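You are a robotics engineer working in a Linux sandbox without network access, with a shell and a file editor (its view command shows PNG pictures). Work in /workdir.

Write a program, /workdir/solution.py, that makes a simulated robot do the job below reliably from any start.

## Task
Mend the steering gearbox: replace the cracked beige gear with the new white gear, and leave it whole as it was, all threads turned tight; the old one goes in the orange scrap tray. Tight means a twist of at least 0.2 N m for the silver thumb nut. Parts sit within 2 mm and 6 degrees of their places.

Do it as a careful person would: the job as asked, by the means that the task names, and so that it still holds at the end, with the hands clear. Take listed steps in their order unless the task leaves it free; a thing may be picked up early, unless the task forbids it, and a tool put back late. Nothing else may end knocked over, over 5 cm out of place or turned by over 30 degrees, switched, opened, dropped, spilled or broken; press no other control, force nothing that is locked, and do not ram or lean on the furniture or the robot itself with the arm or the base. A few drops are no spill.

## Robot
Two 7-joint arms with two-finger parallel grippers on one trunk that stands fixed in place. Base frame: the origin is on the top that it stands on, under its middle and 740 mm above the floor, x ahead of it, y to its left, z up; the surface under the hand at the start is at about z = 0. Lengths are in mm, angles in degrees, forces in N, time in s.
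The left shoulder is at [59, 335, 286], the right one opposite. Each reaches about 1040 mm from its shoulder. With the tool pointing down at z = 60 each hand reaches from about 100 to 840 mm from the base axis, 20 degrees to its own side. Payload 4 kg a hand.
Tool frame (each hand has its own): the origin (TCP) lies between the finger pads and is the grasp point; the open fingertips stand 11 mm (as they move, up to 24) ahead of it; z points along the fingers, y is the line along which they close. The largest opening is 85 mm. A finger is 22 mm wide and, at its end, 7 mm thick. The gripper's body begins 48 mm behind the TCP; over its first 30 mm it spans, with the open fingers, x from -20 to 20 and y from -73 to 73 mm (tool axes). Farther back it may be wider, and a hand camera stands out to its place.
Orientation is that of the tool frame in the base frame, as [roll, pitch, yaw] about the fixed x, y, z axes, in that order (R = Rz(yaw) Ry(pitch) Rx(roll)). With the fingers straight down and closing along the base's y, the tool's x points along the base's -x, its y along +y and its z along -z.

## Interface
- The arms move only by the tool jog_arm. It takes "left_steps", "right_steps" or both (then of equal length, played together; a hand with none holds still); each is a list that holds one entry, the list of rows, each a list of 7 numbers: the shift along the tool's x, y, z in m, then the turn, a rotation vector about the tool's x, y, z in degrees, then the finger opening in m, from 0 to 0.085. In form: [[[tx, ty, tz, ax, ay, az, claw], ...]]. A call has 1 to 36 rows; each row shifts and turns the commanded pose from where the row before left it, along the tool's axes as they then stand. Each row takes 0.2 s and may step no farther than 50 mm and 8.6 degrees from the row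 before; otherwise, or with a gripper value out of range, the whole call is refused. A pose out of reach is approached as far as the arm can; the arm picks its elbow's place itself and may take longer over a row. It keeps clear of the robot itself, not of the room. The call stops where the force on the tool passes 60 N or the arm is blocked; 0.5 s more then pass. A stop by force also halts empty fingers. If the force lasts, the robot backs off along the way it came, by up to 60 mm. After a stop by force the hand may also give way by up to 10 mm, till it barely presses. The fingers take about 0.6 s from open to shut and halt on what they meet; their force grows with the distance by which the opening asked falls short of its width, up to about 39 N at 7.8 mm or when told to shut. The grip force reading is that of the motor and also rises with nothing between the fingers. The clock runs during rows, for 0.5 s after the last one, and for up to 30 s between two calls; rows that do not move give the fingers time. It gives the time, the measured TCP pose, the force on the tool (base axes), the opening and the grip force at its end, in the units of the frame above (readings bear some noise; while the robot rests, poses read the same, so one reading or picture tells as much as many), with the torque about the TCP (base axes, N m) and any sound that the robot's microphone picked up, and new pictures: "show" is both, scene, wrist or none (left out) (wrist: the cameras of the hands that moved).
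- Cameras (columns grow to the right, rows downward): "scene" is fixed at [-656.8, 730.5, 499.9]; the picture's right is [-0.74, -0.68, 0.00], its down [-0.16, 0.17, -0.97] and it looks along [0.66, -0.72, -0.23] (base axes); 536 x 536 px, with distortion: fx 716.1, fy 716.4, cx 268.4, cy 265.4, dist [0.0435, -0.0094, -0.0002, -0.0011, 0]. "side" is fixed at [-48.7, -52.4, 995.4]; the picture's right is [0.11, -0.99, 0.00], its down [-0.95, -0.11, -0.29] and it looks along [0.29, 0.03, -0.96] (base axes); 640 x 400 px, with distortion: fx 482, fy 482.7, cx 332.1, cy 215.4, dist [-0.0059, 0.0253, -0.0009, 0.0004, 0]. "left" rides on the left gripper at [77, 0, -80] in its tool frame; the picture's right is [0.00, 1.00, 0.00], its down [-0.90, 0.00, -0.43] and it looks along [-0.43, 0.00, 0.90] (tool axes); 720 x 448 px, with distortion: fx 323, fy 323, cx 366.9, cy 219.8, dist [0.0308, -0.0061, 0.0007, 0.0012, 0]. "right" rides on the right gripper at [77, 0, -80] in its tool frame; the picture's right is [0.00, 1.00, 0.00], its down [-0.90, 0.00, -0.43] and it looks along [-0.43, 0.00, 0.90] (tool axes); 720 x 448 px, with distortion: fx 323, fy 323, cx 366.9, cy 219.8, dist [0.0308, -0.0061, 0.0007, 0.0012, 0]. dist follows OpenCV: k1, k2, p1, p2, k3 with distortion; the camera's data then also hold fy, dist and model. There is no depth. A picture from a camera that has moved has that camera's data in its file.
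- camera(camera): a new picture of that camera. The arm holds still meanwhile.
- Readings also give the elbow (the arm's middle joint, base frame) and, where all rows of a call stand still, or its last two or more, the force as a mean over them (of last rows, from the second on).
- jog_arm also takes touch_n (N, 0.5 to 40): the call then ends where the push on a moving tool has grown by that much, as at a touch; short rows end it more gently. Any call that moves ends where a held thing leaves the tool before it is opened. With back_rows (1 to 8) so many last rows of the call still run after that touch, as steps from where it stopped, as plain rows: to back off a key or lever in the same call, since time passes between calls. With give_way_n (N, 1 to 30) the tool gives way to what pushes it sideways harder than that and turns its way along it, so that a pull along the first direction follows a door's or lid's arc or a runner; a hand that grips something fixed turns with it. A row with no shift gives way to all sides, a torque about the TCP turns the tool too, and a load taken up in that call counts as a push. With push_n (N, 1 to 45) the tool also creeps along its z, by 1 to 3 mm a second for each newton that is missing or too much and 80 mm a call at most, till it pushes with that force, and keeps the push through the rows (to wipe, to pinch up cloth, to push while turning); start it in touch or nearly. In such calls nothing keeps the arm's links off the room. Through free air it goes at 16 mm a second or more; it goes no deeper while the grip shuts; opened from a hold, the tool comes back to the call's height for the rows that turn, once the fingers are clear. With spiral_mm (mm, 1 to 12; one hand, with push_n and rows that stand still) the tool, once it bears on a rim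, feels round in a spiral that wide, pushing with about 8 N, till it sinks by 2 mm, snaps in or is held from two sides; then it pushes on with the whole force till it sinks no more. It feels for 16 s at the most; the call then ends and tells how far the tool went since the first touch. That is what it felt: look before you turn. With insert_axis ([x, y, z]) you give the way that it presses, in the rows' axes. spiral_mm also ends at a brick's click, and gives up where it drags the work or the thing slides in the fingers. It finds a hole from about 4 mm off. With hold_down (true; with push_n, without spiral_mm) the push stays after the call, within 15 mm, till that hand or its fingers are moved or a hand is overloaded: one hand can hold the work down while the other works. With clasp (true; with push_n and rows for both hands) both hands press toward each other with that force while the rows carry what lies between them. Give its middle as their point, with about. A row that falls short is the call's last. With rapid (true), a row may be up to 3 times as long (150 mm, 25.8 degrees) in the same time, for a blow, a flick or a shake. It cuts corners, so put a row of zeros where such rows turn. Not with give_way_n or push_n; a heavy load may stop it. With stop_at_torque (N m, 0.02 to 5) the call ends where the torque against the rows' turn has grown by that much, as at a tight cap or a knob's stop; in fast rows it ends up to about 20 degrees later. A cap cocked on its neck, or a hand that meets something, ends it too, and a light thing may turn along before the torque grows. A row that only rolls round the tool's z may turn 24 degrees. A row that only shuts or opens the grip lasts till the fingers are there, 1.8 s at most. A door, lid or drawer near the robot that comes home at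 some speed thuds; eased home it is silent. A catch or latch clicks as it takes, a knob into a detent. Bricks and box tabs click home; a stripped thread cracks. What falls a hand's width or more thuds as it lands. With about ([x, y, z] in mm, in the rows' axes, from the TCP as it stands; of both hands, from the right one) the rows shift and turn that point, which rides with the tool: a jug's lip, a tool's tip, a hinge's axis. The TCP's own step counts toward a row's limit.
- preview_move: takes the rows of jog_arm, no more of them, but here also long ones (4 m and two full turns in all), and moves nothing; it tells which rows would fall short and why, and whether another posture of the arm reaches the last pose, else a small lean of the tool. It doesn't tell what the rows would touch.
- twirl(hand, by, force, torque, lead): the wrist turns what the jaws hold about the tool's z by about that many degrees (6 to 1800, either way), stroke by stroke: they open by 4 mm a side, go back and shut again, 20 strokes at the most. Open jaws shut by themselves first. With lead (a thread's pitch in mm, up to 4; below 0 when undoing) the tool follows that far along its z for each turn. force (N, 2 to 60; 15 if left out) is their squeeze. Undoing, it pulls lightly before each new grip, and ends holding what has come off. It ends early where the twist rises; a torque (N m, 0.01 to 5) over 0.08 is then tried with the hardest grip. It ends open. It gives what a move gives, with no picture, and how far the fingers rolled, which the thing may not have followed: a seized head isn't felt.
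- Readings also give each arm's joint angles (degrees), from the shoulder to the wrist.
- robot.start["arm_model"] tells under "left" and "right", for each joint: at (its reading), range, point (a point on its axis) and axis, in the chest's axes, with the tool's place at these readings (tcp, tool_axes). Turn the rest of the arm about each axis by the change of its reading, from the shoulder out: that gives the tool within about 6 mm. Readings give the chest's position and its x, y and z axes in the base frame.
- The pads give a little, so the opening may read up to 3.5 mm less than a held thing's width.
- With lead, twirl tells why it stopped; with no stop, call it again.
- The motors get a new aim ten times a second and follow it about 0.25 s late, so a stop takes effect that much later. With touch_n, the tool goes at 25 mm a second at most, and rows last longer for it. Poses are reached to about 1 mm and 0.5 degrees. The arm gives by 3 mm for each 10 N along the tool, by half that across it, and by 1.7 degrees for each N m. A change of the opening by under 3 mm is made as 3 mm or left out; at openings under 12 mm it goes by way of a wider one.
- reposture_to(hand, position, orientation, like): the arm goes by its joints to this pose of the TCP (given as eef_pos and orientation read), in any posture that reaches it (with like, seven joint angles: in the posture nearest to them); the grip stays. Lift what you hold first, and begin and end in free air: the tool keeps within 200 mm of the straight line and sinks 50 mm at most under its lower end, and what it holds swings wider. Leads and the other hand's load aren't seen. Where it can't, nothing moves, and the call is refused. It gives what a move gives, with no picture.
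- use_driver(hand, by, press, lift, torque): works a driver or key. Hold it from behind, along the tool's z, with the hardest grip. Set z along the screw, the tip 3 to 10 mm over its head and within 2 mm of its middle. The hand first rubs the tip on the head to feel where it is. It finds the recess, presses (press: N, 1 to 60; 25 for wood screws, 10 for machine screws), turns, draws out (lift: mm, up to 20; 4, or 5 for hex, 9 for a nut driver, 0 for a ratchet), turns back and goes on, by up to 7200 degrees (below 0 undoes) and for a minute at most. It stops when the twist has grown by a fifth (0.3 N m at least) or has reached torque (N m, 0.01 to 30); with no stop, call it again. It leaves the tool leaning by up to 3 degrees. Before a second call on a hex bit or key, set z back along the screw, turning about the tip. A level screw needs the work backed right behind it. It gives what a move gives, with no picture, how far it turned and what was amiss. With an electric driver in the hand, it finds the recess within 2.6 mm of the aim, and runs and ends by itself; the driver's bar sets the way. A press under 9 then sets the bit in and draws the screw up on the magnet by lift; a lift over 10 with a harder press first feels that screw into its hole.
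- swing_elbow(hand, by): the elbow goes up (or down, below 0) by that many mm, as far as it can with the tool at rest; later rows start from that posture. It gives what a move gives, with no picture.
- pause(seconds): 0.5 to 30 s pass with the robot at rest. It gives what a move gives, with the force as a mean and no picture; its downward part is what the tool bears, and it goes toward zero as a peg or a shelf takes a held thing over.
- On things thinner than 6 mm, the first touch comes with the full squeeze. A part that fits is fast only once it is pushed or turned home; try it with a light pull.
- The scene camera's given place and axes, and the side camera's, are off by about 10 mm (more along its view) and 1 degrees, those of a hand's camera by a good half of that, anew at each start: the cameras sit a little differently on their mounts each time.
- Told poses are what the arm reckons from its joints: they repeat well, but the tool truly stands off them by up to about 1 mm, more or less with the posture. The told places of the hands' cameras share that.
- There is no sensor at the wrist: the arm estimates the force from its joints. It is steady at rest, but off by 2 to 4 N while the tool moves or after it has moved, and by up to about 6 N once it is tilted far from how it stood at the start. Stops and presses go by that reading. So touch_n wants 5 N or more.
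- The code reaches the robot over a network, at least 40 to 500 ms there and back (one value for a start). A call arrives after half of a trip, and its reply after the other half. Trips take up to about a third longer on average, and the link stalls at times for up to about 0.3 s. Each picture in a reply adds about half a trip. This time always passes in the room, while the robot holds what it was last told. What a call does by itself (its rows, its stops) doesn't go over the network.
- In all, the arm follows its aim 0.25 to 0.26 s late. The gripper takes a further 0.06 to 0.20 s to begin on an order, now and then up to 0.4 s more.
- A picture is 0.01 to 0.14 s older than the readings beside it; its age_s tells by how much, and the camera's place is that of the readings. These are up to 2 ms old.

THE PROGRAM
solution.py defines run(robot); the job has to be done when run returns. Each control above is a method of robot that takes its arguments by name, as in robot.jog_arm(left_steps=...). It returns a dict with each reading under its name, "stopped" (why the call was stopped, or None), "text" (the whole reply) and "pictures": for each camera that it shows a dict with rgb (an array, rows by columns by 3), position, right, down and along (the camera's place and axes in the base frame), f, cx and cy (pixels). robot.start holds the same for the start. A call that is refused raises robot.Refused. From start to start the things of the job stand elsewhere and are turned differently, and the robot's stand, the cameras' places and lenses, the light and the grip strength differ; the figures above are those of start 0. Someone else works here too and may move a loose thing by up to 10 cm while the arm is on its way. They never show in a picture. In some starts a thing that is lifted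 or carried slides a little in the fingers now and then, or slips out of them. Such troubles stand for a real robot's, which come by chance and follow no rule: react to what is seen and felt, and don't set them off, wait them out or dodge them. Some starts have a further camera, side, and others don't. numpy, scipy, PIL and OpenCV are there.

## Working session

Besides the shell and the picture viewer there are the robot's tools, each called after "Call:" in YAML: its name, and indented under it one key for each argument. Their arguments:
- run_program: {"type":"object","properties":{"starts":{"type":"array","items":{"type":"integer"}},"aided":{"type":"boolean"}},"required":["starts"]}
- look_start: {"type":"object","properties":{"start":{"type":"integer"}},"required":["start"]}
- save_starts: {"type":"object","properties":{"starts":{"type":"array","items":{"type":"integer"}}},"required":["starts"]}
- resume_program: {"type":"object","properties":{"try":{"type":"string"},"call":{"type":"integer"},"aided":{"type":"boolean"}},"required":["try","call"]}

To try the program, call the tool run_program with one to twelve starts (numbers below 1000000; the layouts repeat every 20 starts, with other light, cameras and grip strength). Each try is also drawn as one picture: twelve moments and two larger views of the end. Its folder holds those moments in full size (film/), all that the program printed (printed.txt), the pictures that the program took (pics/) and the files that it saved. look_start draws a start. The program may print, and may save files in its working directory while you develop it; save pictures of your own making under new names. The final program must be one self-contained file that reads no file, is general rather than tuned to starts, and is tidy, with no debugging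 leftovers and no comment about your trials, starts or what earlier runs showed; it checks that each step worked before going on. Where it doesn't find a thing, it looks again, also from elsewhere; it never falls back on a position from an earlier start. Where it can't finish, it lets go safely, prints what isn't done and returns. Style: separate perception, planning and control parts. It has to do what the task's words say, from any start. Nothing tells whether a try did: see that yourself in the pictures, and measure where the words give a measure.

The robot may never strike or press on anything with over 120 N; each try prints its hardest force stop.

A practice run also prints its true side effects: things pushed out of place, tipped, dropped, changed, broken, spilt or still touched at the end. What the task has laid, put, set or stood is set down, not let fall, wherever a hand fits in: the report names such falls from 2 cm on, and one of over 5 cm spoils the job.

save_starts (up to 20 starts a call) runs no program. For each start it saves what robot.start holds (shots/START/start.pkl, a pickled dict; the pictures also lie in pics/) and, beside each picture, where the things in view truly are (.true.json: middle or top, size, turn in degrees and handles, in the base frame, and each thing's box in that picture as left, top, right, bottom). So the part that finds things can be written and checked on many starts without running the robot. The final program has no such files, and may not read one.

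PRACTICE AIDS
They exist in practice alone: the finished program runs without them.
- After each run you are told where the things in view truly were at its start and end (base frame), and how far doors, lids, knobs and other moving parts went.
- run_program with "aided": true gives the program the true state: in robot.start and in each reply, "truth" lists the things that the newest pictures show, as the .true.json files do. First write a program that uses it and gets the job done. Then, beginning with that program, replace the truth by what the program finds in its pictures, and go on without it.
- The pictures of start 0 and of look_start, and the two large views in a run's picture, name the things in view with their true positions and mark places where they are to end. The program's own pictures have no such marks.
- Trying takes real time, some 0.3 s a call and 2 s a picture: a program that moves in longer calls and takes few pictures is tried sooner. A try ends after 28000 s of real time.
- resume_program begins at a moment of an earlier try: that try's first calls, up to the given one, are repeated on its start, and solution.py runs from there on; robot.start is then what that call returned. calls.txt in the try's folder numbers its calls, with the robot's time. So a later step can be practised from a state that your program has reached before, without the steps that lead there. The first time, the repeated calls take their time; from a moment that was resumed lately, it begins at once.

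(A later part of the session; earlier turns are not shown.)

Call:
run_program:
  starts: [149,155,147,152,160,145,146,151,158,162,168,173]

```text
start 149: the program ran to its end; ended at 1452 s after 642 calls; force stops 0; side effects: none; picture: runs/031_start149/film.png
truly, at the start (base frame, mm): new white gear middle [93.0, 14.0, 10.0], turned 3.0 degrees; blue middle gear middle [200.0, -17.0, 76.0], turned -90.0 degrees; red output gear middle [200.0, -54.0, 93.0], turned -90.0 degrees; silver bridge plate middle [200.0, -15.0, 96.0], turned -90.0 degrees; silver thumb nut middle [168.0, 62.0, 108.0], turned -90.0 degrees; silver thumb nut middle [232.0, 62.0, 108.0], turned -90.0 degrees; silver thumb nut middle [200.0, -94.0, 108.0], turned -90.0 degrees; cracked beige gear middle [200.0, 21.0, 66.0], turned -90.0 degrees; scrap top [200.0, -290.0, 4.0], turned -90.0 degrees; gearbox leaflet middle [458.0, 86.0, 133.0], turned -72.0 degrees; blue filament spool middle [540.0, -530.0, 28.0], turned 180.0 degrees; motor pinion middle [200.0, 58.0, 61.0], turned to 0.0 degrees (shut 0.0, open 360.0); orange scrap tray middle [200.0, -290.0, 15.0], turned -90.0 degrees
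truly, at the end (base frame, mm): new white gear middle [200.0, 21.0, 66.0], turned -34.0 degrees; blue middle gear middle [200.0, -17.0, 76.0], turned -101.0 degrees; red output gear middle [200.0, -54.0, 93.0], turned -3.0 degrees; silver bridge plate middle [200.0, -15.0, 96.0], turned -90.0 degrees; silver thumb nut middle [168.0, 62.0, 108.0], turned 98.0 degrees; silver thumb nut middle [232.0, 62.0, 108.0], turned 116.0 degrees; silver thumb nut middle [200.0, -94.0, 108.0], turned 64.0 degrees; cracked beige gear middle [199.0, -289.0, 14.0], turned -52.0 degrees; scrap top [200.0, -290.0, 4.0], turned -90.0 degrees
truly, parts that move: motor pinion turns from 0 (shut) to 360 (open) degrees: 0 at the start, 0 to 0 on the way, 0 at the end
Trying to fit the bridge: the fingers shut to 0.0 mm, not 28.1
The gearbox is mended.

start 155: the program ran to its end; ended at 1336 s after 610 calls; force stops 0; side effects: none; picture: runs/031_start155/film.png
truly, at the start (base frame, mm): new white gear middle [229.0, 273.0, 10.0], turned -126.0 degrees; blue middle gear middle [200.0, -17.0, 76.0], turned -90.0 degrees; red output gear middle [200.0, -54.0, 93.0], turned -90.0 degrees; silver bridge plate middle [200.0, -15.0, 96.0], turned -90.0 degrees; silver thumb nut middle [168.0, 62.0, 108.0], turned -90.0 degrees; silver thumb nut middle [232.0, 62.0, 108.0], turned -90.0 degrees; silver thumb nut middle [200.0, -94.0, 108.0], turned -90.0 degrees; cracked beige gear middle [200.0, 21.0, 66.0], turned -90.0 degrees; scrap top [200.0, -290.0, 4.0], turned -90.0 degrees; gearbox leaflet middle [484.0, 3.0, 133.0], turned -88.0 degrees; blue filament spool middle [540.0, -530.0, 28.0], turned 180.0 degrees; motor pinion middle [200.0, 58.0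, 61.0], turned to 0.0 degrees (shut 0.0, open 360.0); orange scrap tray middle [200.0, -290.0, 15.0], turned -90.0 degrees
truly, at the end (base frame, mm): new white gear middle [200.0, 21.0, 66.0], turned 7.0 degrees; blue middle gear middle [200.0, -17.0, 76.0], turned -76.0 degrees; red output gear middle [200.0, -54.0, 93.0], turned -70.0 degrees; silver bridge plate middle [201.0, -15.0, 96.0], turned -90.0 degrees; silver thumb nut middle [168.0, 62.0, 108.0], turned 97.0 degrees; silver thumb nut middle [232.0, 62.0, 108.0], turned 66.0 degrees; silver thumb nut middle [200.0, -94.0, 108.0], turned 120.0 degrees; cracked beige gear middle [199.0, -290.0, 14.0], turned -52.0 degrees; scrap top [200.0, -290.0, 4.0], turned -90.0 degrees
truly, parts that move: motor pinion turns from 0 (shut) to 360 (open) degrees: 0 at the start, 0 to 0 on the way, 0 at the end
Trying to screw the second nut tight: the second nut has slid in the fingers
Trying to screw the second nut tight: the second nut has slid in the fingers
The gearbox is mended.

start 147: the program ran to its end; ended at 1240 s after 605 calls; force stops 0; side effects: none; picture: runs/031_start147/film.png
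truly, at the start (base frame, mm): new white gear middle [173.0, 184.0, 10.0], turned 10.0 degrees; blue middle gear middle [200.0, -17.0, 76.0], turned -90.0 degrees; red output gear middle [200.0, -54.0, 93.0], turned -90.0 degrees; silver bridge plate middle [200.0, -15.0, 96.0], turned -90.0 degrees; silver thumb nut middle [168.0, 62.0, 108.0], turned -90.0 degrees; silver thumb nut middle [232.0, 62.0, 108.0], turned -90.0 degrees; silver thumb nut middle [200.0, -94.0, 108.0], turned -90.0 degrees; cracked beige gear middle [200.0, 21.0, 66.0], turned -90.0 degrees; scrap top [200.0, -290.0, 4.0], turned -90.0 degrees; gearbox leaflet middle [495.0, -93.0, 133.0], turned -105.0 degrees; motor pinion middle [200.0, 58.0, 61.0], turned to 0.0 degrees (shut 0.0, open 360.0); orange scrap tray middle [200.0, -290.0, 15.0], turned -90.0 degrees
truly, at the end (base frame, mm): new white gear middle [200.0, 20.0, 66.0], turned 117.0 degrees; blue middle gear middle [200.0, -17.0, 76.0], turned -81.0 degrees; red output gear middle [200.0, -54.0, 93.0], turned -135.0 degrees; silver bridge plate middle [200.0, -16.0, 96.0], turned -90.0 degrees; silver thumb nut middle [168.0, 62.0, 108.0], turned 96.0 degrees; silver thumb nut middle [232.0, 62.0, 108.0], turned 111.0 degrees; silver thumb nut middle [200.0, -94.0, 108.0], turned 99.0 degrees; cracked beige gear middle [202.0, -293.0, 14.0], turned -53.0 degrees; scrap top [200.0, -290.0, 4.0], turned -90.0 degrees
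truly, parts that move: motor pinion turns from 0 (shut) to 360 (open) degrees: 0 at the start, 0 to 0 on the way, 0 at the end
The gearbox is mended.

start 152: the program ran to its end; ended at 1720 s after 698 calls; force stops 0; side effects: none; picture: runs/031_start152/film.png
truly, at the start (base frame, mm): new white gear middle [297.0, 134.0, 10.0], turned -81.0 degrees; blue middle gear middle [200.0, -17.0, 76.0], turned -90.0 degrees; red output gear middle [200.0, -54.0, 93.0], turned -90.0 degrees; silver bridge plate middle [200.0, -15.0, 96.0], turned -90.0 degrees; silver thumb nut middle [168.0, 62.0, 108.0], turned -90.0 degrees; silver thumb nut middle [232.0, 62.0, 108.0], turned -90.0 degrees; silver thumb nut middle [200.0, -94.0, 108.0], turned -90.0 degrees; cracked beige gear middle [200.0, 21.0, 66.0], turned -90.0 degrees; scrap top [200.0, -290.0, 4.0], turned -90.0 degrees; gearbox leaflet middle [509.0, 58.0, 133.0], turned -106.0 degrees; motor pinion middle [200.0, 58.0, 61.0], turned to 0.0 degrees (shut 0.0, open 360.0); orange scrap tray middle [200.0, -290.0, 15.0], turned -90.0 degrees
truly, at the end (base frame, mm): new white gear middle [200.0, 21.0, 66.0], turned -161.0 degrees; blue middle gear middle [200.0, -16.0, 76.0], turned -60.0 degrees; red output gear middle [200.0, -54.0, 93.0], turned -48.0 degrees; silver bridge plate middle [200.0, -15.0, 96.0], turned -90.0 degrees; silver thumb nut middle [168.0, 62.0, 108.0], turned 93.0 degrees; silver thumb nut middle [232.0, 62.0, 108.0], turned 79.0 degrees; silver thumb nut middle [200.0, -94.0, 108.0], turned 100.0 degrees; cracked beige gear middle [197.0, -288.0, 14.0], turned -54.0 degrees; scrap top [200.0, -290.0, 4.0], turned -90.0 degrees
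truly, parts that move: motor pinion turns from 0 (shut) to 360 (open) degrees: 0 at the start, 0 to 8.8 on the way, 8.8 at the end
Trying to fit the red gear: the right hand stopped in row 12 (right hand): the held thing left the tool; the commanded pose is now the measured one
Trying to fit the bridge: the right hand stopped in row 7 (right hand): the held thing left the tool; the commanded pose is now the measured one
Trying to fit the bridge: the right hand stopped in row 7 (right hand): the held thing left the tool; the commanded pose is now the measured one
The gearbox is mended.

start 160: the program ran to its end; ended at 1323 s after 610 calls; force stops 0; side effects: none; picture: runs/031_start160/film.png
truly, at the start (base frame, mm): new white gear middle [186.0, 266.0, 10.0], turned 3.0 degrees; blue middle gear middle [200.0, -17.0, 76.0], turned -90.0 degrees; red output gear middle [200.0, -54.0, 93.0], turned -90.0 degrees; silver bridge plate middle [200.0, -15.0, 96.0], turned -90.0 degrees; silver thumb nut middle [168.0, 62.0, 108.0], turned -90.0 degrees; silver thumb nut middle [232.0, 62.0, 108.0], turned -90.0 degrees; silver thumb nut middle [200.0, -94.0, 108.0], turned -90.0 degrees; cracked beige gear middle [200.0, 21.0, 66.0], turned -90.0 degrees; scrap top [200.0, -290.0, 4.0], turned -90.0 degrees; gearbox leaflet middle [451.0, -83.0, 133.0], turned -82.0 degrees; blue filament spool middle [540.0, -530.0, 28.0], turned 180.0 degrees; orange scrap tray middle [200.0, -290.0, 15.0], turned -90.0 degrees
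truly, at the end (base frame, mm): new white gear middle [200.0, 21.0, 66.0], turned 67.0 degrees; blue middle gear middle [200.0, -16.0, 76.0], turned -88.0 degrees; red output gear middle [200.0, -54.0, 93.0], turned -146.0 degrees; silver bridge plate middle [200.0, -15.0, 96.0], turned -90.0 degrees; silver thumb nut middle [168.0, 62.0, 108.0], turned 102.0 degrees; silver thumb nut middle [232.0, 62.0, 108.0], turned 60.0 degrees; silver thumb nut middle [200.0, -94.0, 108.0], turned 110.0 degrees; cracked beige gear middle [203.0, -293.0, 14.0], turned -53.0 degrees; scrap top [200.0, -290.0, 4.0], turned -90.0 degrees
truly, parts that move: motor pinion turns from 0 (shut) to 360 (open) degrees: 0 at the start, -9.2 to 0 on the way, -9.2 at the end
Trying to take off the bridge: the right hand stopped in row 21 (right hand): the held thing left the tool; the commanded pose is now the measured one
Trying to screw the first nut tight: the fingers shut to 0.0 mm, not 24.6
The gearbox is mended.

start 145: the program ran to its end; ended at 1140 s after 562 calls; force stops 0; side effects: none; picture: runs/031_start145/film.png
truly, at the start (base frame, mm): new white gear middle [287.0, 561.0, 10.0], turned 166.0 degrees; blue middle gear middle [300.0, 283.0, 76.0], turned -90.0 degrees; red output gear middle [300.0, 246.0, 93.0], turned -90.0 degrees; silver bridge plate middle [300.0, 285.0, 96.0], turned -90.0 degrees; silver thumb nut middle [268.0, 362.0, 108.0], turned -90.0 degrees; silver thumb nut middle [332.0, 362.0, 108.0], turned -90.0 degrees; silver thumb nut middle [300.0, 206.0, 108.0], turned -90.0 degrees; cracked beige gear middle [300.0, 321.0, 66.0], turned -90.0 degrees; scrap top [300.0, 10.0, 4.0], turned -90.0 degrees; orange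 scrap tray middle [300.0, 10.0, 15.0], turned -90.0 degrees; gearbox leaflet middle [519.0, 357.0, 133.0], turned -103.0 degrees; motor pinion middle [300.0, 358.0, 61.0], turned to 0.0 degrees (shut 0.0, open 360.0)
truly, at the end (base frame, mm): new white gear middle [300.0, 320.0, 66.0], turned -145.0 degrees; blue middle gear middle [300.0, 283.0, 76.0], turned -94.0 degrees; red output gear middle [300.0, 246.0, 93.0], turned -102.0 degrees; silver bridge plate middle [300.0, 285.0, 96.0], turned -90.0 degrees; silver thumb nut middle [268.0, 362.0, 108.0], turned 125.0 degrees; silver thumb nut middle [332.0, 362.0, 108.0], turned 112.0 degrees; silver thumb nut middle [300.0, 206.0, 108.0], turned 134.0 degrees; cracked beige gear middle [300.0, 9.0, 14.0], turned -127.0 degrees; scrap top [300.0, 10.0, 4.0], turned -90.0 degrees
truly, parts that move: motor pinion turns from 0 (shut) to 360 (open) degrees: 0 at the start, 0 to 0 on the way, 0 at the end
The gearbox is mended.

start 146: the program ran to its end; ended at 1539 s after 632 calls; force stops 0; side effects: none; picture: runs/031_start146/film.png
truly, at the start (base frame, mm): new white gear middle [246.0, 119.0, 10.0], turned 60.0 degrees; blue middle gear middle [150.0, 83.0, 76.0], turned -90.0 degrees; red output gear middle [150.0, 46.0, 93.0], turned -90.0 degrees; silver bridge plate middle [150.0, 85.0, 96.0], turned -90.0 degrees; silver thumb nut middle [118.0, 162.0, 108.0], turned -90.0 degrees; silver thumb nut middle [182.0, 162.0, 108.0], turned -90.0 degrees; silver thumb nut middle [150.0, 6.0, 108.0], turned -90.0 degrees; cracked beige gear middle [150.0, 121.0, 66.0], turned -90.0 degrees; scrap top [150.0, -190.0, 4.0], turned -90.0 degrees; gearbox leaflet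 middle [461.0, 39.0, 133.0], turned -74.0 degrees
truly, at the end (base frame, mm): new white gear middle [150.0, 121.0, 66.0], turned -49.0 degrees; blue middle gear middle [150.0, 83.0, 76.0], turned -66.0 degrees; red output gear middle [150.0, 46.0, 93.0], turned -86.0 degrees; silver bridge plate middle [150.0, 85.0, 96.0], turned -90.0 degrees; silver thumb nut middle [118.0, 162.0, 108.0], turned 58.0 degrees; silver thumb nut middle [182.0, 162.0, 108.0], turned 115.0 degrees; silver thumb nut middle [150.0, 6.0, 108.0], turned 113.0 degrees; cracked beige gear middle [152.0, -190.0, 14.0], turned -140.0 degrees; scrap top [150.0, -190.0, 4.0], turned -90.0 degrees
truly, parts that move: motor pinion turns from 0 (shut) to 360 (open) degrees: 0 at the start, 0 to 0 on the way, 0 at the end
Trying to fit the bridge: the right hand stopped in row 7 (right hand): the held thing left the tool; the commanded pose is now the measured one
The gearbox is mended.

start 151: the program ran to its end; ended at 1290 s after 573 calls; force stops 0; side effects: none; picture: runs/031_start151/film.png
truly, at the start (base frame, mm): new white gear middle [-2.0, 232.0, 10.0], turned -89.0 degrees; blue middle gear middle [150.0, 33.0, 76.0], turned -90.0 degrees; red output gear middle [150.0, -4.0, 93.0], turned -90.0 degrees; silver bridge plate middle [150.0, 35.0, 96.0], turned -90.0 degrees; silver thumb nut middle [118.0, 112.0, 108.0], turned -90.0 degrees; silver thumb nut middle [182.0, 112.0, 108.0], turned -90.0 degrees; silver thumb nut middle [150.0, -44.0, 108.0], turned -90.0 degrees; cracked beige gear middle [150.0, 71.0, 66.0], turned -90.0 degrees; scrap top [116.0, -136.0, 4.0], turned -31.0 degrees; gearbox leaflet middle [421.0, 120.0, 133.0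], turned -94.0 degrees
truly, at the end (base frame, mm): new white gear middle [150.0, 71.0, 66.0], turned 159.0 degrees; blue middle gear middle [150.0, 33.0, 76.0], turned -113.0 degrees; red output gear middle [150.0, -4.0, 93.0], turned -54.0 degrees; silver bridge plate middle [150.0, 34.0, 96.0], turned -90.0 degrees; silver thumb nut middle [118.0, 112.0, 108.0], turned 51.0 degrees; silver thumb nut middle [182.0, 112.0, 108.0], turned 57.0 degrees; silver thumb nut middle [150.0, -44.0, 108.0], turned 120.0 degrees; cracked beige gear middle [116.0, -135.0, 14.0], turned -113.0 degrees; scrap top [116.0, -136.0, 4.0], turned -31.0 degrees
truly, parts that move: motor pinion turns from 0 (shut) to 360 (open) degrees: 0 at the start, 0 to 0 on the way, 0 at the end
The gearbox is mended.

start 158: the program ran to its end; ended at 1378 s after 714 calls; force stops 0; side effects: none; picture: runs/031_start158/film.png
truly, at the start (base frame, mm): new white gear middle [264.0, -80.0, 10.0], turned 173.0 degrees; blue middle gear middle [300.0, -317.0, 76.0], turned -90.0 degrees; red output gear middle [300.0, -354.0, 93.0], turned -90.0 degrees; silver bridge plate middle [300.0, -315.0, 96.0], turned -90.0 degrees; silver thumb nut middle [268.0, -238.0, 108.0], turned -90.0 degrees; silver thumb nut middle [332.0, -238.0, 108.0], turned -90.0 degrees; silver thumb nut middle [300.0, -394.0, 108.0], turned -90.0 degrees; cracked beige gear middle [300.0, -279.0, 66.0], turned -90.0 degrees; scrap top [300.0, -590.0, 4.0], turned -90.0 degrees; motor pinion middle [300.0, -242.0, 61.0], turned to 0.0 degrees (shut 0.0, open 360.0); gearbox leaflet middle [580.0, -326.0, 133.0], turned -107.0 degrees; orange scrap tray middle [300.0, -590.0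, 15.0], turned -90.0 degrees
truly, at the end (base frame, mm): new white gear middle [300.0, -279.0, 66.0], turned -145.0 degrees; blue middle gear middle [300.0, -317.0, 76.0], turned -94.0 degrees; red output gear middle [300.0, -354.0, 93.0], turned -75.0 degrees; silver bridge plate middle [300.0, -315.0, 96.0], turned -90.0 degrees; silver thumb nut middle [268.0, -238.0, 108.0], turned 162.0 degrees; silver thumb nut middle [332.0, -238.0, 108.0], turned 78.0 degrees; silver thumb nut middle [300.0, -394.0, 108.0], turned 140.0 degrees; cracked beige gear middle [300.0, -590.0, 14.0], turned -127.0 degrees; scrap top [300.0, -590.0, 4.0], turned -90.0 degrees
truly, parts that move: motor pinion turns from 0 (shut) to 360 (open) degrees: 0 at the start, 0 to 0 on the way, 0 at the end
Trying to fit the bridge: the bridge stops 3 mm short of its seat
Trying to fit the bridge: the bridge stops 2 mm short of its seat
Trying to screw the first nut tight: the right hand stopped in row 7 (right hand): the held thing left the tool; the commanded pose is now the measured one
The gearbox is mended.

start 162: the program ran to its end; ended at 1155 s after 588 calls; force stops 0; side effects: none; picture: runs/031_start162/film.png
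truly, at the start (base frame, mm): new white gear middle [178.0, 372.0, 10.0], turned 85.0 degrees; blue middle gear middle [300.0, 183.0, 76.0], turned -90.0 degrees; red output gear middle [300.0, 146.0, 93.0], turned -90.0 degrees; silver bridge plate middle [300.0, 185.0, 96.0], turned -90.0 degrees; silver thumb nut middle [268.0, 262.0, 108.0], turned -90.0 degrees; silver thumb nut middle [332.0, 262.0, 108.0], turned -90.0 degrees; silver thumb nut middle [300.0, 106.0, 108.0], turned -90.0 degrees; cracked beige gear middle [300.0, 221.0, 66.0], turned -90.0 degrees; scrap top [287.0, 7.0, 4.0], turned 157.0 degrees; orange scrap tray middle [287.0, 7.0, 15.0], turned 157.0 degrees; gearbox leaflet middle [602.0, 79.0, 133.0], turned -76.0 degrees; motor pinion middle [300.0, 258.0, 61.0], turned to 0.0 degrees (shut 0.0, open 360.0)
truly, at the end (base frame, mm): new white gear middle [300.0, 221.0, 66.0], turned 76.0 degrees; blue middle gear middle [300.0, 184.0, 76.0], turned -92.0 degrees; red output gear middle [300.0, 146.0, 93.0], turned -105.0 degrees; silver bridge plate middle [300.0, 185.0, 96.0], turned -90.0 degrees; silver thumb nut middle [268.0, 262.0, 108.0], turned 99.0 degrees; silver thumb nut middle [332.0, 262.0, 108.0], turned 139.0 degrees; silver thumb nut middle [300.0, 106.0, 108.0], turned 131.0 degrees; cracked beige gear middle [287.0, 8.0, 14.0], turned -112.0 degrees; scrap top [287.0, 7.0, 4.0], turned 157.0 degrees
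truly, parts that move: motor pinion turns from 0 (shut) to 360 (open) degrees: 0 at the start, 0 to 0 on the way, 0 at the end
The gearbox is mended.

start 168: the program ran to its end; ended at 1461 s after 773 calls; force stops 0; side effects: none; picture: runs/031_start168/film.png
truly, at the start (base frame, mm): new white gear middle [281.0, 64.0, 10.0], turned -45.0 degrees; blue middle gear middle [150.0, 133.0, 76.0], turned -90.0 degrees; red output gear middle [150.0, 96.0, 93.0], turned -90.0 degrees; silver bridge plate middle [150.0, 135.0, 96.0], turned -90.0 degrees; silver thumb nut middle [118.0, 212.0, 108.0], turned -90.0 degrees; silver thumb nut middle [182.0, 212.0, 108.0], turned -90.0 degrees; silver thumb nut middle [150.0, 56.0, 108.0], turned -90.0 degrees; cracked beige gear middle [150.0, 171.0, 66.0], turned -90.0 degrees; scrap top [150.0, -140.0, 4.0], turned -90.0 degrees; gearbox leaflet middle [474.0, 59.0, 133.0], turned -84.0 degrees; motor pinion middle [150.0, 208.0, 61.0], turned to 0.0 degrees (shut 0.0, open 360.0); orange scrap tray middle [150.0, -140.0, 15.0], turned -90.0 degrees
truly, at the end (base frame, mm): new white gear middle [150.0, 171.0, 66.0], turned -7.0 degrees; blue middle gear middle [150.0, 133.0, 76.0], turned -84.0 degrees; red output gear middle [150.0, 96.0, 93.0], turned -93.0 degrees; silver bridge plate middle [150.0, 135.0, 96.0], turned -90.0 degrees; silver thumb nut middle [118.0, 212.0, 108.0], turned -23.0 degrees; silver thumb nut middle [182.0, 212.0, 108.0], turned -101.0 degrees; silver thumb nut middle [150.0, 56.0, 108.0], turned 149.0 degrees; cracked beige gear middle [150.0, -141.0, 14.0], turned -85.0 degrees; scrap top [150.0, -140.0, 4.0], turned -90.0 degrees
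truly, parts that move: motor pinion turns from 0 (shut) to 360 (open) degrees: 0 at the start, 0 to 0 on the way, 0 at the end
The gearbox is mended.

start 173: the program ran to its end; ended at 1495 s after 831 calls; force stops 0; side effects: none; picture: runs/031_start173/film.png
truly, at the start (base frame, mm): new white gear middle [16.0, 150.0, 10.0], turned -150.0 degrees; blue middle gear middle [150.0, 133.0, 76.0], turned -90.0 degrees; red output gear middle [150.0, 96.0, 93.0], turned -90.0 degrees; silver bridge plate middle [150.0, 135.0, 96.0], turned -90.0 degrees; silver thumb nut middle [118.0, 212.0, 108.0], turned -90.0 degrees; silver thumb nut middle [182.0, 212.0, 108.0], turned -90.0 degrees; silver thumb nut middle [150.0, 56.0, 108.0], turned -90.0 degrees; cracked beige gear middle [150.0, 171.0, 66.0], turned -90.0 degrees; scrap top [150.0, -140.0, 4.0], turned -90.0 degrees; gearbox leaflet middle [469.0, 122.0, 133.0], turned -103.0 degrees; motor pinion middle [150.0, 208.0, 61.0], turned to 0.0 degrees (shut 0.0, open 360.0)
truly, at the end (base frame, mm): new white gear middle [150.0, 171.0, 66.0], turned -118.0 degrees; blue middle gear middle [150.0, 133.0, 76.0], turned -93.0 degrees; red output gear middle [150.0, 96.0, 93.0], turned -172.0 degrees; silver bridge plate middle [150.0, 135.0, 96.0], turned -90.0 degrees; silver thumb nut middle [118.0, 212.0, 108.0], turned 2.0 degrees; silver thumb nut middle [182.0, 212.0, 108.0], turned 6.0 degrees; silver thumb nut middle [150.0, 56.0, 108.0], turned 141.0 degrees; cracked beige gear middle [151.0, -141.0, 14.0], turned 175.0 degrees; scrap top [150.0, -140.0, 4.0], turned -90.0 degrees
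truly, parts that move: motor pinion turns from 0 (shut) to 360 (open) degrees: 0 at the start, 0 to 0 on the way, 0 at the end
Trying to take off the bridge: the right hand stopped in row 7 (right hand): the held thing left the tool; the commanded pose is now the measured one
Trying to take off the bridge: the bridge has fallen onto its seat
Trying to fit the red gear: the right hand stopped in row 4 (right hand): the held thing left the tool; the commanded pose is now the measured one
Trying to screw the second nut tight: the second nut has slid in the fingers
The gearbox is mended.
```

View /workdir/runs/031_start158/film.png

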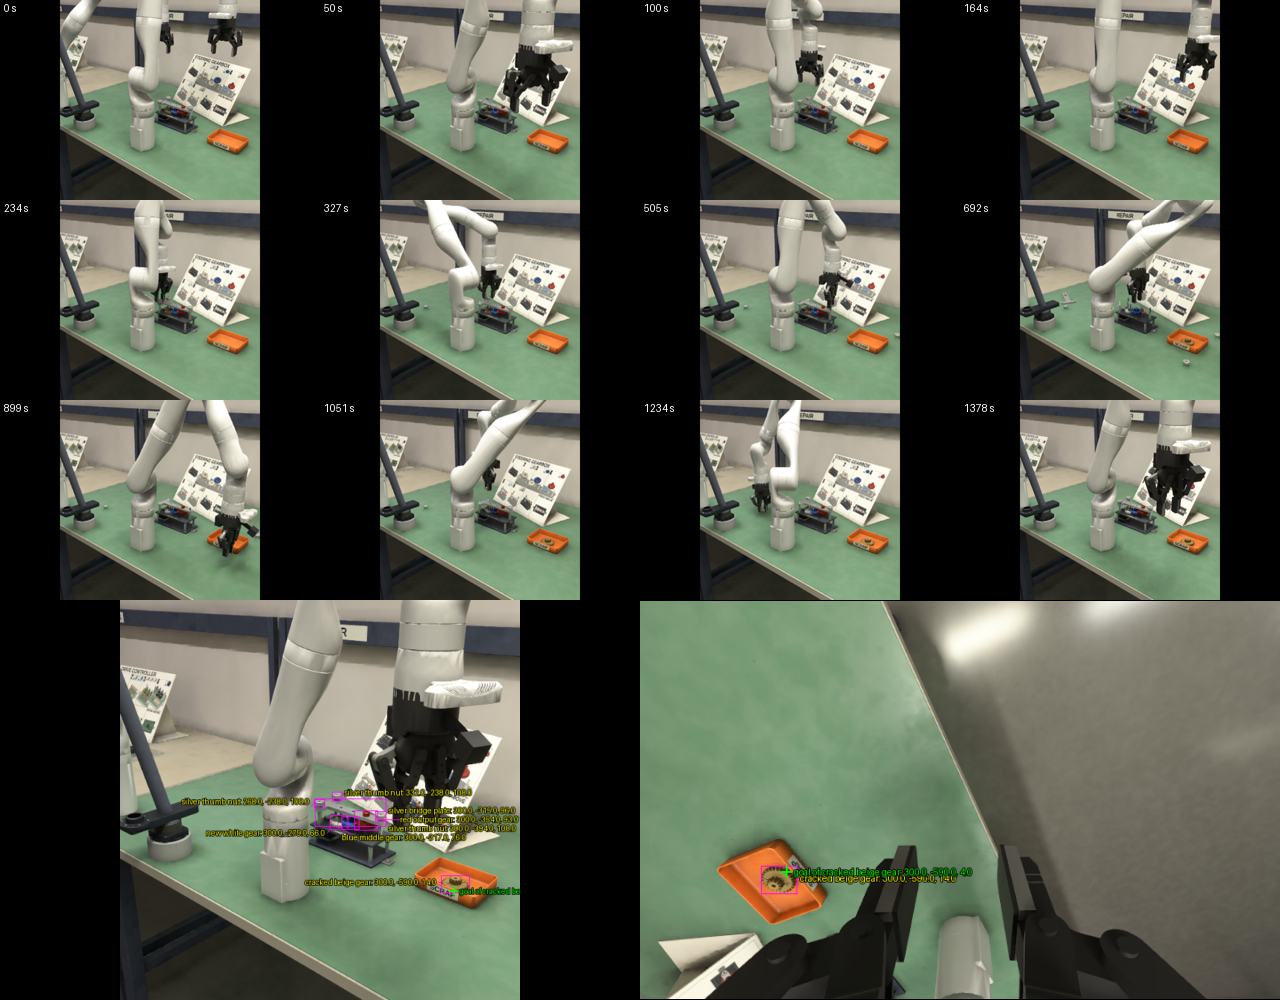

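```bash
cd /workdir; ls runs/031_start158/pics | grep png | tail -22 | tr '\n' ' '; echo; awk '$1>=400 && $1<=540 {printf "%s/%d%s ", $1,$2,($4=="jog_arm"?"":substr($4,1,1))}' runs/031_start158/calls.txt; echo; grep -h "slide bridge\|in hand bridge" runs/02[0-2]_start1{04,18,24}/trace.txt; grep -h "slide bridge" runs/0{19,20,21,22,29}_*/trace.txt | awk '{printf "%s:%s ", $3,$4}'
```

```text
466_right.png 468_right.png 478_right.png 520_right.png 523_right.png 539_right.png 548_right.png 552_right.png 564_right.png 614_right.png 616_right.png 628_right.png 679_right.png 681_right.png 694_right.png 696_right.png 698_right.png 700_right.png 702_right.png 705_right.png 717_right.png 767_right.png 
400/764 401/765 402/765 403/766 404/767 405/768 406/769 407/770 408/771 409/772 410/773 411/774 412/775 413/776 414/777 415/783 416/784 417/786 418/787 419/789 420/789c 421/790 422/791c 423/792 424/793 425/794 426/795 427/796 428/798 429/799 430/800 431/806 432/806c 433/807 434/808 435/810 436/811 437/812 438/813 439/813 440/814 441/815 442/817 443/817 444/818 445/819 446/820 447/821 448/822 449/823 450/824 451/825 452/825 453/826 454/828 455/829 456/829 457/830 458/831 459/832 460/833 461/834 462/835 463/836 464/837 465/838 466/839 467/840 468/846 469/847 470/849 471/850 472/851 473/852c 474/853 475/853c 476/855 477/856 478/856 479/857 480/859 481/859 482/860 483/861 484/862 485/863 486/864 487/866 488/867 489/868 490/874 491/874c 492/875 493/875 494/876 495/877 496/878 497/880 498/882 499/883 500/883c 501/885 502/888 503/889 504/889c 505/890 506/892 507/892 508/893 509/894 510/895 511/896 512/898 513/899 514/906 515/906c 516/907 517/907 518/908 519/909 520/911 521/918 522/920 523/925 524/926 525/927 526/931 527/936 528/936 529/938 530/942 531/947 532/947 533/949 534/953 535/957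 536/958 537/959 538/964 539/969 540/970 
    in hand bridge 0.44 [-0.47  0.14] -0.15
    in hand bridge 0.43 [-0.3   0.63] -0.15
    in hand bridge 0.45 [-0.38  0.5 ] -0.15
    slide bridge 0 -0.1
    in hand bridge 0.35 [-0.23  0.74] 0.15
    slide bridge 0 0.1
    in hand bridge 0.43 [-0.07  0.19] -0.6
    slide bridge 0 -0.2
0:2.2 0.6:-0.3 0:-0.3 0:-0.1 0:0.0 0:0.2 0:0.1 0:-0.4 0:2.6 0.6:2.8 -0.6:2.6 1.2:2.7 -1.2:2.5 0:-0.2 0:-0.1 0:0.0 0:0.0 0:-0.1 0:0.1 0:0.1 0:-0.1 0:0.0 0:0.0 0:-0.1 0:-0.4 0:-0.2 0:0.2 0:0.1 0:-0.1 0:-0.2 0:-0.1 0:0.2 0:-0.2 0:-0.3 0:-0.3 0:0.3 0:-0.2 0:0.0 0:0.0 0:-0.1 0:-0.2 0:0.0 0:-0.5 0:19.0 0:-0.1 0:-0.2 
```

```bash
cd /workdir; md5sum solution.py /tmp/t/final_v8.py; wc -l solution.py; ls; grep -n "open(\|pickle\|truth\|imwrite\|np.save\|np.load" solution.py
```

```text
eb0ce24a25478b8e2884e1981a1f1de5  solution.py
eb0ce24a25478b8e2884e1981a1f1de5  /tmp/t/final_v8.py
2369 solution.py
build.sh
c0.npy
core.py
devlib.py
e1.py
e2.py
e3.py
e4.py
e5.py
e6.py
e7.py
fake.py
fk.py
g1.py
g2.py
g3.py
g4.py
mk.sh
mont.py
pics
rec.py
runs
shots
solution.py
src
src_v1
src_v2
src_v3
src_v4
src_v5
src_v6
src_v7
src_v8
start0
state.pkl
summ.py
tr.sh
v
vis0.py
```

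```bash
cd /workdir; sed -n 1,420p solution.py
```

```text
"""Mend the steering gearbox.

The thumb nuts, the bridge plate and the red and blue gears come off and are laid on the
mat, the cracked gear goes in the scrap tray, and the gearbox is built up again round the
new gear.

Lengths are in mm and angles in degrees, in the base frame. A hand's pose is the vector
[x, y, z, heading, lean, tip]: heading is the bearing of the tool's x (the camera's side),
lean tilts the fingers from straight down toward that side, about their closing line, and
tip then tilts them about the tool's x.
"""
import itertools
from contextlib import contextmanager, suppress
from dataclasses import dataclass, replace

import cv2
import numpy as np
from scipy import ndimage, optimize
from scipy.spatial.transform import Rotation


# ======================================================================================
# The robot and the parts
# ======================================================================================

HANDS = ("left", "right")
SIDE = {"left": 1, "right": -1}
SHOULDER = {hand: np.array([60.0, 330.0 * SIDE[hand], 286.0]) for hand in HANDS}
UPPER_ARM, FOREARM, WRIST_TO_TCP = 421.0, 314.0, 310.0
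CAMERA_IN_TOOL = np.array([77.0, 0.0, -80.0])
WIDE_OPEN = 85.0
UP, TWIST, LEAN = np.eye(6)[2:5]     # unit changes of a pose

# Along (u) and across (v) the gearbox, from the middle of the bridge; +u is its T end.
STUDS = ((77.0, 32.0), (77.0, -32.0), (-79.0, 0.0))
MOTOR_SHAFT, INPUT_SHAFT = (73.0, 0.0), (35.65, 0.0)
MIDDLE_SHAFT, OUTPUT_SHAFT = (-1.7, 0.0), (-39.0, 0.0)
STUD_TOP, SHAFT_TOP, BORE = 112.0, 97.0, 3.3
# The gearbox's tabs, base and deck lie round one middle; each is (half size, bottom, top).
FRAME_MIDDLE = (5.0, 0.0)
FRAME = (((120, 12), 0, 6), ((100, 50), 0, 6), ((94, 42), 50, 54))
WHEEL_TEETH, PINION_TEETH = 26, 11
THREAD_PITCH, THREAD_TURNS = 1.0, 6.0
TRAY_SIZE, TRAY_FLOOR = (140.0, 110.0), 4.0


@dataclass(frozen=True)
class Kind:
    """The shape of a part, what marks it in a picture, and how it is gripped."""
    colour: str
    height: float
    outline: tuple          # strokes (from, to, radius) that cover it, seen from above
    outline_height: float
    marks: tuple = ()       # circles (place, radii) on its top face
    width: float = 0.0      # between the fingers
    opening: float = 0.0    # of the fingers on their way to it
    grip_height: float = 0.0  # of the TCP over its foot
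    grip_at: float = 0.0    # of the TCP along its u
    grip_turns: tuple = ()  # headings, from its yaw, with a firm grip; any, if empty
    teeth: tuple = ()       # rings (number, radius, height) of teeth
    discs: tuple = ()       # (radius, bottom, top) that a round part is made of, widest first

    @property
    def is_round(self):
        return bool(self.discs)

    @property
    def radius(self):
        return max(np.hypot(*end) + r for a, b, r in self.outline for end in (a, b))

    def distance(self, uv):
        """How far points (u, v) lie outside the outline."""
        gaps = []
        for a, b, radius in self.outline:
            along, offset = np.subtract(b, a), uv - np.array(a)
            share = np.clip(offset @ along / max(along @ along, 1e-9), 0, 1)
            gaps.append(np.linalg.norm(offset - share[..., None] * along, axis=-1) - radius)
        return np.min(gaps, axis=0)

    def apart(self, one, other):
        """How far the marks on its two faces move, at the most, between two places."""
        return max(np.linalg.norm(one.point(uv, height) - other.point(uv, height))
                   for uv, _ in self.marks for height in (0, self.height))


MIDDLE = (0.0, 0.0)
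WHEEL, PINION = (WHEEL_TEETH, 26.0, 8.0), (PINION_TEETH, 11.3, 20.0)


def double_gear(colour):
    """A wheel under a pinion. It is gripped with a pinion tooth square to a finger."""
    turns = tuple(90.0 + np.arange(2 * PINION_TEETH) * 180.0 / PINION_TEETH)
    return Kind(colour, 20.0, ((MIDDLE, MIDDLE, 28.0),), 8.0, ((MIDDLE, (3.3,)),),
                25.7, 38.0, 33.5, grip_turns=turns, teeth=(WHEEL, PINION),
                discs=((28.0, 0.0, 8.0), (13.0, 8.0, 20.0)))


NUT = Kind("white", 16.0, ((MIDDLE, MIDDLE, 12.5),), 12.0, ((MIDDLE, (12.2, 3.4)),),
           24.6, 35.0, 27.5, discs=((12.3, 7.0, 16.0), (6.5, 0.0, 7.0)))
OUTPUT_GEAR = Kind("red", 34.0, ((MIDDLE, MIDDLE, 28.0),), 8.0, ((MIDDLE, (7.5, 3.3)),),
                   16.1, 30.0, 41.0, teeth=(WHEEL,), discs=((28.0, 0.0, 8.0), (8.0, 8.0, 34.0)))
BRIDGE = Kind("white", 8.0, (((-77.0, 0.0), (77.0, 0.0), 14.0), (STUDS[0], STUDS[1], 11.0)), 6.0,
              tuple((place, (3.7,)) for place in STUDS + (INPUT_SHAFT, MIDDLE_SHAFT))
              + ((OUTPUT_SHAFT, (8.7,)),),
              28.1, 44.0, 24.8, grip_at=15.0, grip_turns=(0.0, 180.0))
TRAY = Kind("orange", 30.0, tuple(((-56.0, v), (56.0, v), 14.0) for v in np.linspace(-41, 41, 6)), 22.0)


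@dataclass
class Place:
    """Where a thing stands: the middle of its foot, and the bearing of its u.

    A gear's u passes through a gap of its wheel and a tooth of its pinion."""
    foot: np.ndarray
    yaw: float = 0.0
    tumbled: np.ndarray = None  # its axes, where it does not stand upright

    @property
    def axes(self):
        if self.tumbled is None:
            return Rotation.from_euler("z", self.yaw, degrees=True).as_matrix()
        return self.tumbled

    def point(self, uv, height=0.0):
        return self.foot + self.axes @ (*uv, height)


@dataclass(eq=False)
class Part:
    """A loose thing, and what is known of it."""
    name: str
    kind: Kind
    seat_uv: tuple = None   # its place in the gearbox
    seat_height: float = 0.0
    seated: bool = False
    seat_yaw: float = 0.0   # from the gearbox's u
    first_yaw: float = None  # of a gear, as it meshed before the job
    rise: float = 0.0       # of a nut, up its thread
    hand: str = None        # the one that turns a nut
    place: Place = None     # where it was last seen or put, when out of the gearbox
    lost: bool = False      # it has left the fingers, somewhere near that place

    def seat(self, gearbox):
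        return Place(gearbox.point(self.seat_uv, self.seat_height + self.rise),
                     gearbox.yaw + self.seat_yaw)


class Trouble(Exception):
    """A step did not work out."""


class OutOfReach(Trouble):
    """A hand has fallen short of a pose."""


class Declined(Trouble):
    """The robot has refused a call, and nothing has moved."""


def wrap(angle, period=360.0):
    return (angle + period / 2) % period - period / 2


def bearing(vector):
    return np.degrees(np.arctan2(vector[..., 1], vector[..., 0]))


def turned(uv, angle):
    """The flat vectors uv, turned counter-clockwise by the angles."""
    uv = np.asarray(uv, float)
    c, s = np.cos(np.radians(angle)), np.sin(np.radians(angle))
    return np.stack([c * uv[..., 0] - s * uv[..., 1], s * uv[..., 0] + c * uv[..., 1]], -1)


def tool_axes(poses):
    """Rotation matrices of poses; their columns are the tool's x, y and z."""
    heading, lean, tip = np.radians(poses[..., 3]), *np.radians([poses[..., 4:5], poses[..., 5:6]])
    c, s, zero = np.cos(heading), np.sin(heading), np.zeros_like(heading)
    out, across, down = np.stack([c, s, zero], -1), np.stack([s, -c, zero], -1), np.array([0, 0, -1])
    ahead = np.sin(lean) * out + np.cos(lean) * down
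    return np.stack([np.cos(lean) * out - np.sin(lean) * down,
                     np.cos(tip) * across + np.sin(tip) * ahead,
                     np.cos(tip) * ahead - np.sin(tip) * across], -1)


def pose_of(position, axes):
    """The poses with these positions and tool axes."""
    lean, tip = np.arcsin(np.clip(axes[..., 2, 0], -1, 1)), np.arctan2(-axes[..., 2, 1], -axes[..., 2, 2])
    angles = np.stack([bearing(axes[..., 0]), np.degrees(lean), np.degrees(tip)], -1)
    return np.concatenate([position, angles], -1)


def upright(point, heading):
    return np.array([*point, heading, 0.0, 0.0])


def backed_off(poses, distance, slant=0.0):
    """The poses, drawn back along the tool, or along a line that leans more by the slant."""
    poses = np.array(poses, float)
    poses[..., :3] -= distance * tool_axes(poses + slant * LEAN)[..., 2]
    return poses


def at_height(poses, z):
    poses = np.array(poses, float)
    poses[..., 2] = z
    return poses


def grid(*axes):
    """Every combination of the values, one to a row."""
    return np.stack(np.meshgrid(*axes, indexing="ij"), -1).reshape(-1, len(axes)).astype(float)


# ======================================================================================
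# Perception
# ======================================================================================

MAP_CELL, MAP_TOP = 10.0, 280.0
MAP_X, MAP_Y = np.arange(-250, 751, MAP_CELL), np.arange(-800, 801, MAP_CELL)

# Greenness and warmth (log ratios of the channels), each less that of the mat.
COLOURS = {"mat": (0.0, 0.0), "white": (-0.21, 0.06), "beige": (-0.15, 0.47),
           "blue": (-0.32, -0.72), "red": (-0.62, 1.32), "orange": (-0.21, 1.2)}
NUT_TOP, HUB_TOP = 116.0, 110.0
LANDMARKS = (*((stud, NUT_TOP, NUT.marks[0][1]) for stud in STUDS),
             (OUTPUT_SHAFT, HUB_TOP, OUTPUT_GEAR.marks[0][1]))


def colour_labels(rgb):
    """For each pixel the number of its nearest colour in COLOURS, or -1 where it is dark."""
    red, green, blue = np.moveaxis(np.log(cv2.GaussianBlur(rgb, (0, 0), 0.8) + 6), -1, 0)
    traits = np.stack([green - (red + blue) / 2, red - blue, (red + blue) / 2], -1)
    mat = (traits[..., 0] > 0.12) & (green > red + 0.05) & (green > 3.5)
    traits -= np.median(traits[mat], axis=0) if mat.mean() > 0.02 else (0.22, 0.0, 4.55)
    misfit = [(2.5 * (traits[..., 0] - g)) ** 2 + (traits[..., 1] - w) ** 2
              for g, w in COLOURS.values()]
    labels = np.argmin(misfit, axis=0)
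    floor = np.where(labels == list(COLOURS).index("white"), -0.4, -1.1)
    return np.where(traits[..., 2] > floor, labels, -1)


class Mount:
    """How a camera sits off its given place: a shift and a turn in its own axes."""

    def __init__(self):
        self.error = np.zeros(6)


class View:
    """A picture, and the camera that took it."""

    def __init__(self, picture, mount, offset=0.0):
        self.picture, self.mount = picture, mount
        self.rgb = picture["rgb"].astype(np.float32)
        self.labels = colour_labels(self.rgb)
        self.given_place = np.array(picture["position"], float) - offset
        self.given_axes = Rotation.from_matrix(
            np.transpose([picture["right"], picture["down"], picture["along"]])).as_matrix()

    def camera(self, error=None):
        error = self.mount.error if error is None else error
        return (self.given_place + self.given_axes @ error[:3],
                self.given_axes @ Rotation.from_rotvec(error[3:], degrees=True).as_matrix())

    def project(self, points, error=None):
        place, axes = self.camera(error)
        q = (points - place) @ axes
        x, y = (np.clip(q[..., i] / np.maximum(q[..., 2], 1e-3), -1.6, 1.6) for i in (0, 1))
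        k1, k2, p1, p2, k3 = self.picture["dist"]
        r = x * x + y * y
        grow = 1 + r * (k1 + r * (k2 + r * k3))
        x, y = (x * grow + 2 * p1 * x * y + p2 * (r + 2 * x * x),
                y * grow + 2 * p2 * x * y + p1 * (r + 2 * y * y))
        return np.stack([self.picture["f"] * x + self.picture["cx"],
                         self.picture["fy"] * y + self.picture["cy"]], -1)

    def point_at(self, pixel, z):
        """Roughly where the ray through a pixel meets the height z."""
        place, axes = self.camera()
        flat = np.subtract(pixel, (self.picture["cx"], self.picture["cy"])) / self.picture["f"]
        ray = axes @ np.append(flat / (1 + self.picture["dist"][0] * flat @ flat), 1)
        return place + ray * (z - place[2]) / min(ray[2], -0.05)

    def shows(self, point, border=8):
        pixel = self.project(point)
        return np.all((pixel > border) & (pixel < np.subtract(self.rgb.shape[1::-1], border)), -1)

    def pixel_size(self, point):
        place, axes = self.camera()
        return max((point - place) @ axes[:, 2], 30.0) / self.picture["f"]

    def slope_to(self, point):
        """How far from straight down the camera looks at a point."""
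        sight = self.camera()[0] - point
        return np.degrees(np.arctan2(np.hypot(*sight[:2]), sight[2]))

    def mask(self, colour):
        return (self.labels == list(COLOURS).index(colour)).astype(np.float32)

    def sample(self, image, points):
        """The image's values at a table of points; zero outside the picture."""
        return cv2.remap(image, self.project(points).astype(np.float32), None, cv2.INTER_CUBIC)

    def level(self, image, middle, cells, cell):
        """The image laid on the level plane through a point, that many cells to each side."""
        return self.sample(image, middle + level_offsets(cells, cell))


def level_offsets(cells, cell):
    steps = np.arange(-cells, cells + 1) * cell
    return grid(steps, steps, [0]).reshape(len(steps), len(steps), 3)


def correlate(image, kernel):
    return cv2.matchTemplate(image.astype(np.float32), kernel.astype(np.float32), cv2.TM_CCORR)


def peak(scores, middle, cell):
    """The point with the best score, finer than a cell, and that score."""
    index = np.unravel_index(scores.argmax(), scores.shape)
    fine = np.array(index, float)
    for axis, line in enumerate((scores[:, index[1]], scores[index[0]])):
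        if 0 < index[axis] < len(line) - 1:
            a, b, c = line[index[axis] - 1:index[axis] + 2]
            fine[axis] += (a - c) / (2 * (a + c - 2 * b) - 1e-9)
    return middle + np.append((fine - len(scores) // 2) * cell, 0), scores[index]


def circle_scores(view, middle, radii, cells, cell):
    """For the points of a level square: how well edges follow circles round each, up to 1."""
    pixel = view.pixel_size(middle)
    rim = int((max(radii) + 1.5) / cell) + 1
    image = view.level(view.rgb, middle, cells + rim, cell)
    image = cv2.GaussianBlur(image, (0, 0), max(0.5, 0.5 * pixel / cell))
    dx, dy = (cv2.Sobel(image, cv2.CV_32F, *order) * pixel / cell / 8 for order in ((0, 1), (1, 0)))
    edges = ((dx + 1j * dy) ** 2).sum(-1)
    strength = np.sqrt(np.abs(edges)) + 1e-3
    edges /= strength * (strength + 12)
    offsets = level_offsets(rim, cell)
    distance, angle = np.linalg.norm(offsets, axis=-1), np.radians(2 * bearing(offsets))
    rings = [np.exp(-((distance - radius) / max(0.3, 0.7 * cell)) ** 2) for radius in radii]
    kernel = np.mean([ring / ring.sum() for ring in rings], axis=0)
    return correlate(edges.real, kernel * np.cos(angle)) + correlate(edges.imag, kernel * np.sin(angle))


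def find_circle(view, near, radii, reach):
    """The middle of level, concentric circles near a point, and how clear they are."""
    cell = max(0.2, 0.35 * view.pixel_size(near))
    return peak(circle_scores(view, near, radii, int(reach / cell), cell), near, cell)


def match_gearbox(view):
    """Finds the three nuts round a red hub, as (score, place); the place's height takes up
    what the camera is off along its view."""
    cell, reach, span = 1.5, 18, 84
    stats, middles = cv2.connectedComponentsWithStats(view.mask("red").astype(np.uint8))[2:]
    blobs = 1 + np.argsort(-stats[1:, cv2.CC_STAT_AREA])[:5]
    yaws = np.arange(0, 360, 1.5)
    spots = [*STUDS, MIDDLE, INPUT_SHAFT, OUTPUT_SHAFT]
    shifts = span + np.rint(turned(np.subtract(spots, OUTPUT_SHAFT), yaws[:, None]) / cell).astype(int)
    best = (0.0, None)
    for blob in blobs[stats[blobs, cv2.CC_STAT_AREA] >= 25]:
        for off in np.arange(-28, 29, 7):
            hub = view.point_at(middles[blob], NUT_TOP + off)
            if view.slope_to(hub) > 55:
                continue
            nuts = ndimage.maximum_filter(circle_scores(view, hub, (12.2,), span + reach, cell), 2)
            white, red = (0.25 * cv2.blur(view.level(view.mask(c), hub, span + reach, cell), (9, 9))
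                          for c in ("white", "red"))
            size = 2 * reach + 1
            scores = sum(np.lib.stride_tricks.sliding_window_view(layer, (size, size))[tuple(shifts[:, i].T)]
                         for i, layer in enumerate((nuts, nuts, nuts, white, white, 2 * red))) / 4
            yaw = scores.max(axis=(1, 2)).argmax()
            found, score = peak(scores[yaw], hub, cell)
            if score > best[0]:
                foot = Place(found, yaws[yaw]).point(np.negative(OUTPUT_SHAFT), -NUT_TOP)
                best = (score, Place(foot, yaws[yaw]))
    return best


def calibrate(views, rough):
    """Fits a hand camera's mount and the gearbox's place to pictures of the whole gearbox.
    Gives that place, or None where the pictures do not settle it."""
    mount = views[0].mount

    def landmark(values, number):
        uv, height, _ = LANDMARKS[number]
        return Place(np.append(values[6:8], 0), values[8]).point(uv, height)

    def misfit(values, sightings):
        errors = [view.project(landmark(values, n), values[:6]) - pixel for view, n, pixel in sightings]
        return np.concatenate([*errors, 0.3 * values[:6] / (8, 8, 15, 1, 1, 1)])

    sightings = []
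    for view in views:
        score, place = match_gearbox(view)
        if (score > 0.35 and np.hypot(*(place.foot - rough.foot)[:2]) < 50
                and abs(wrap(place.yaw - rough.yaw)) < 15):
            sightings += [(view, n, view.project(place.point(stud, NUT_TOP))) for n, stud in enumerate(STUDS)]
    values = np.array([*mount.error, *rough.foot[:2], rough.yaw])
    for tolerance, reach in ((2.0, 5.0), (0.5, 2.0), (0.4, None)):
        if len({view for view, _, _ in sightings}) < 3:
            return None
        fit = optimize.least_squares(misfit, values, args=(sightings,), loss="soft_l1", f_scale=tolerance)
        values = fit.x
        mount.error = values[:6]
        if reach:
            circles = [(view, n, *find_circle(view, landmark(values, n), radii, reach))
                       for view in views for n, (_, _, radii) in enumerate(LANDMARKS)
                       if view.shows(landmark(values, n), 25)]
            sightings = [(view, n, view.project(point)) for view, n, point, score in circles if score > 0.35]
    if (np.hypot(*fit.fun[:-6].reshape(-1, 2).T) < 1.5).sum() < 9:
        return None
    return Place(np.append(values[6:8], 0), values[8])


def spot_part(view, kind, near, reach):
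    """Patches with a thing's colour and outline that lie on the mat, as (score, place)."""
    cell = 1.5 if kind.is_round else 2.5
```

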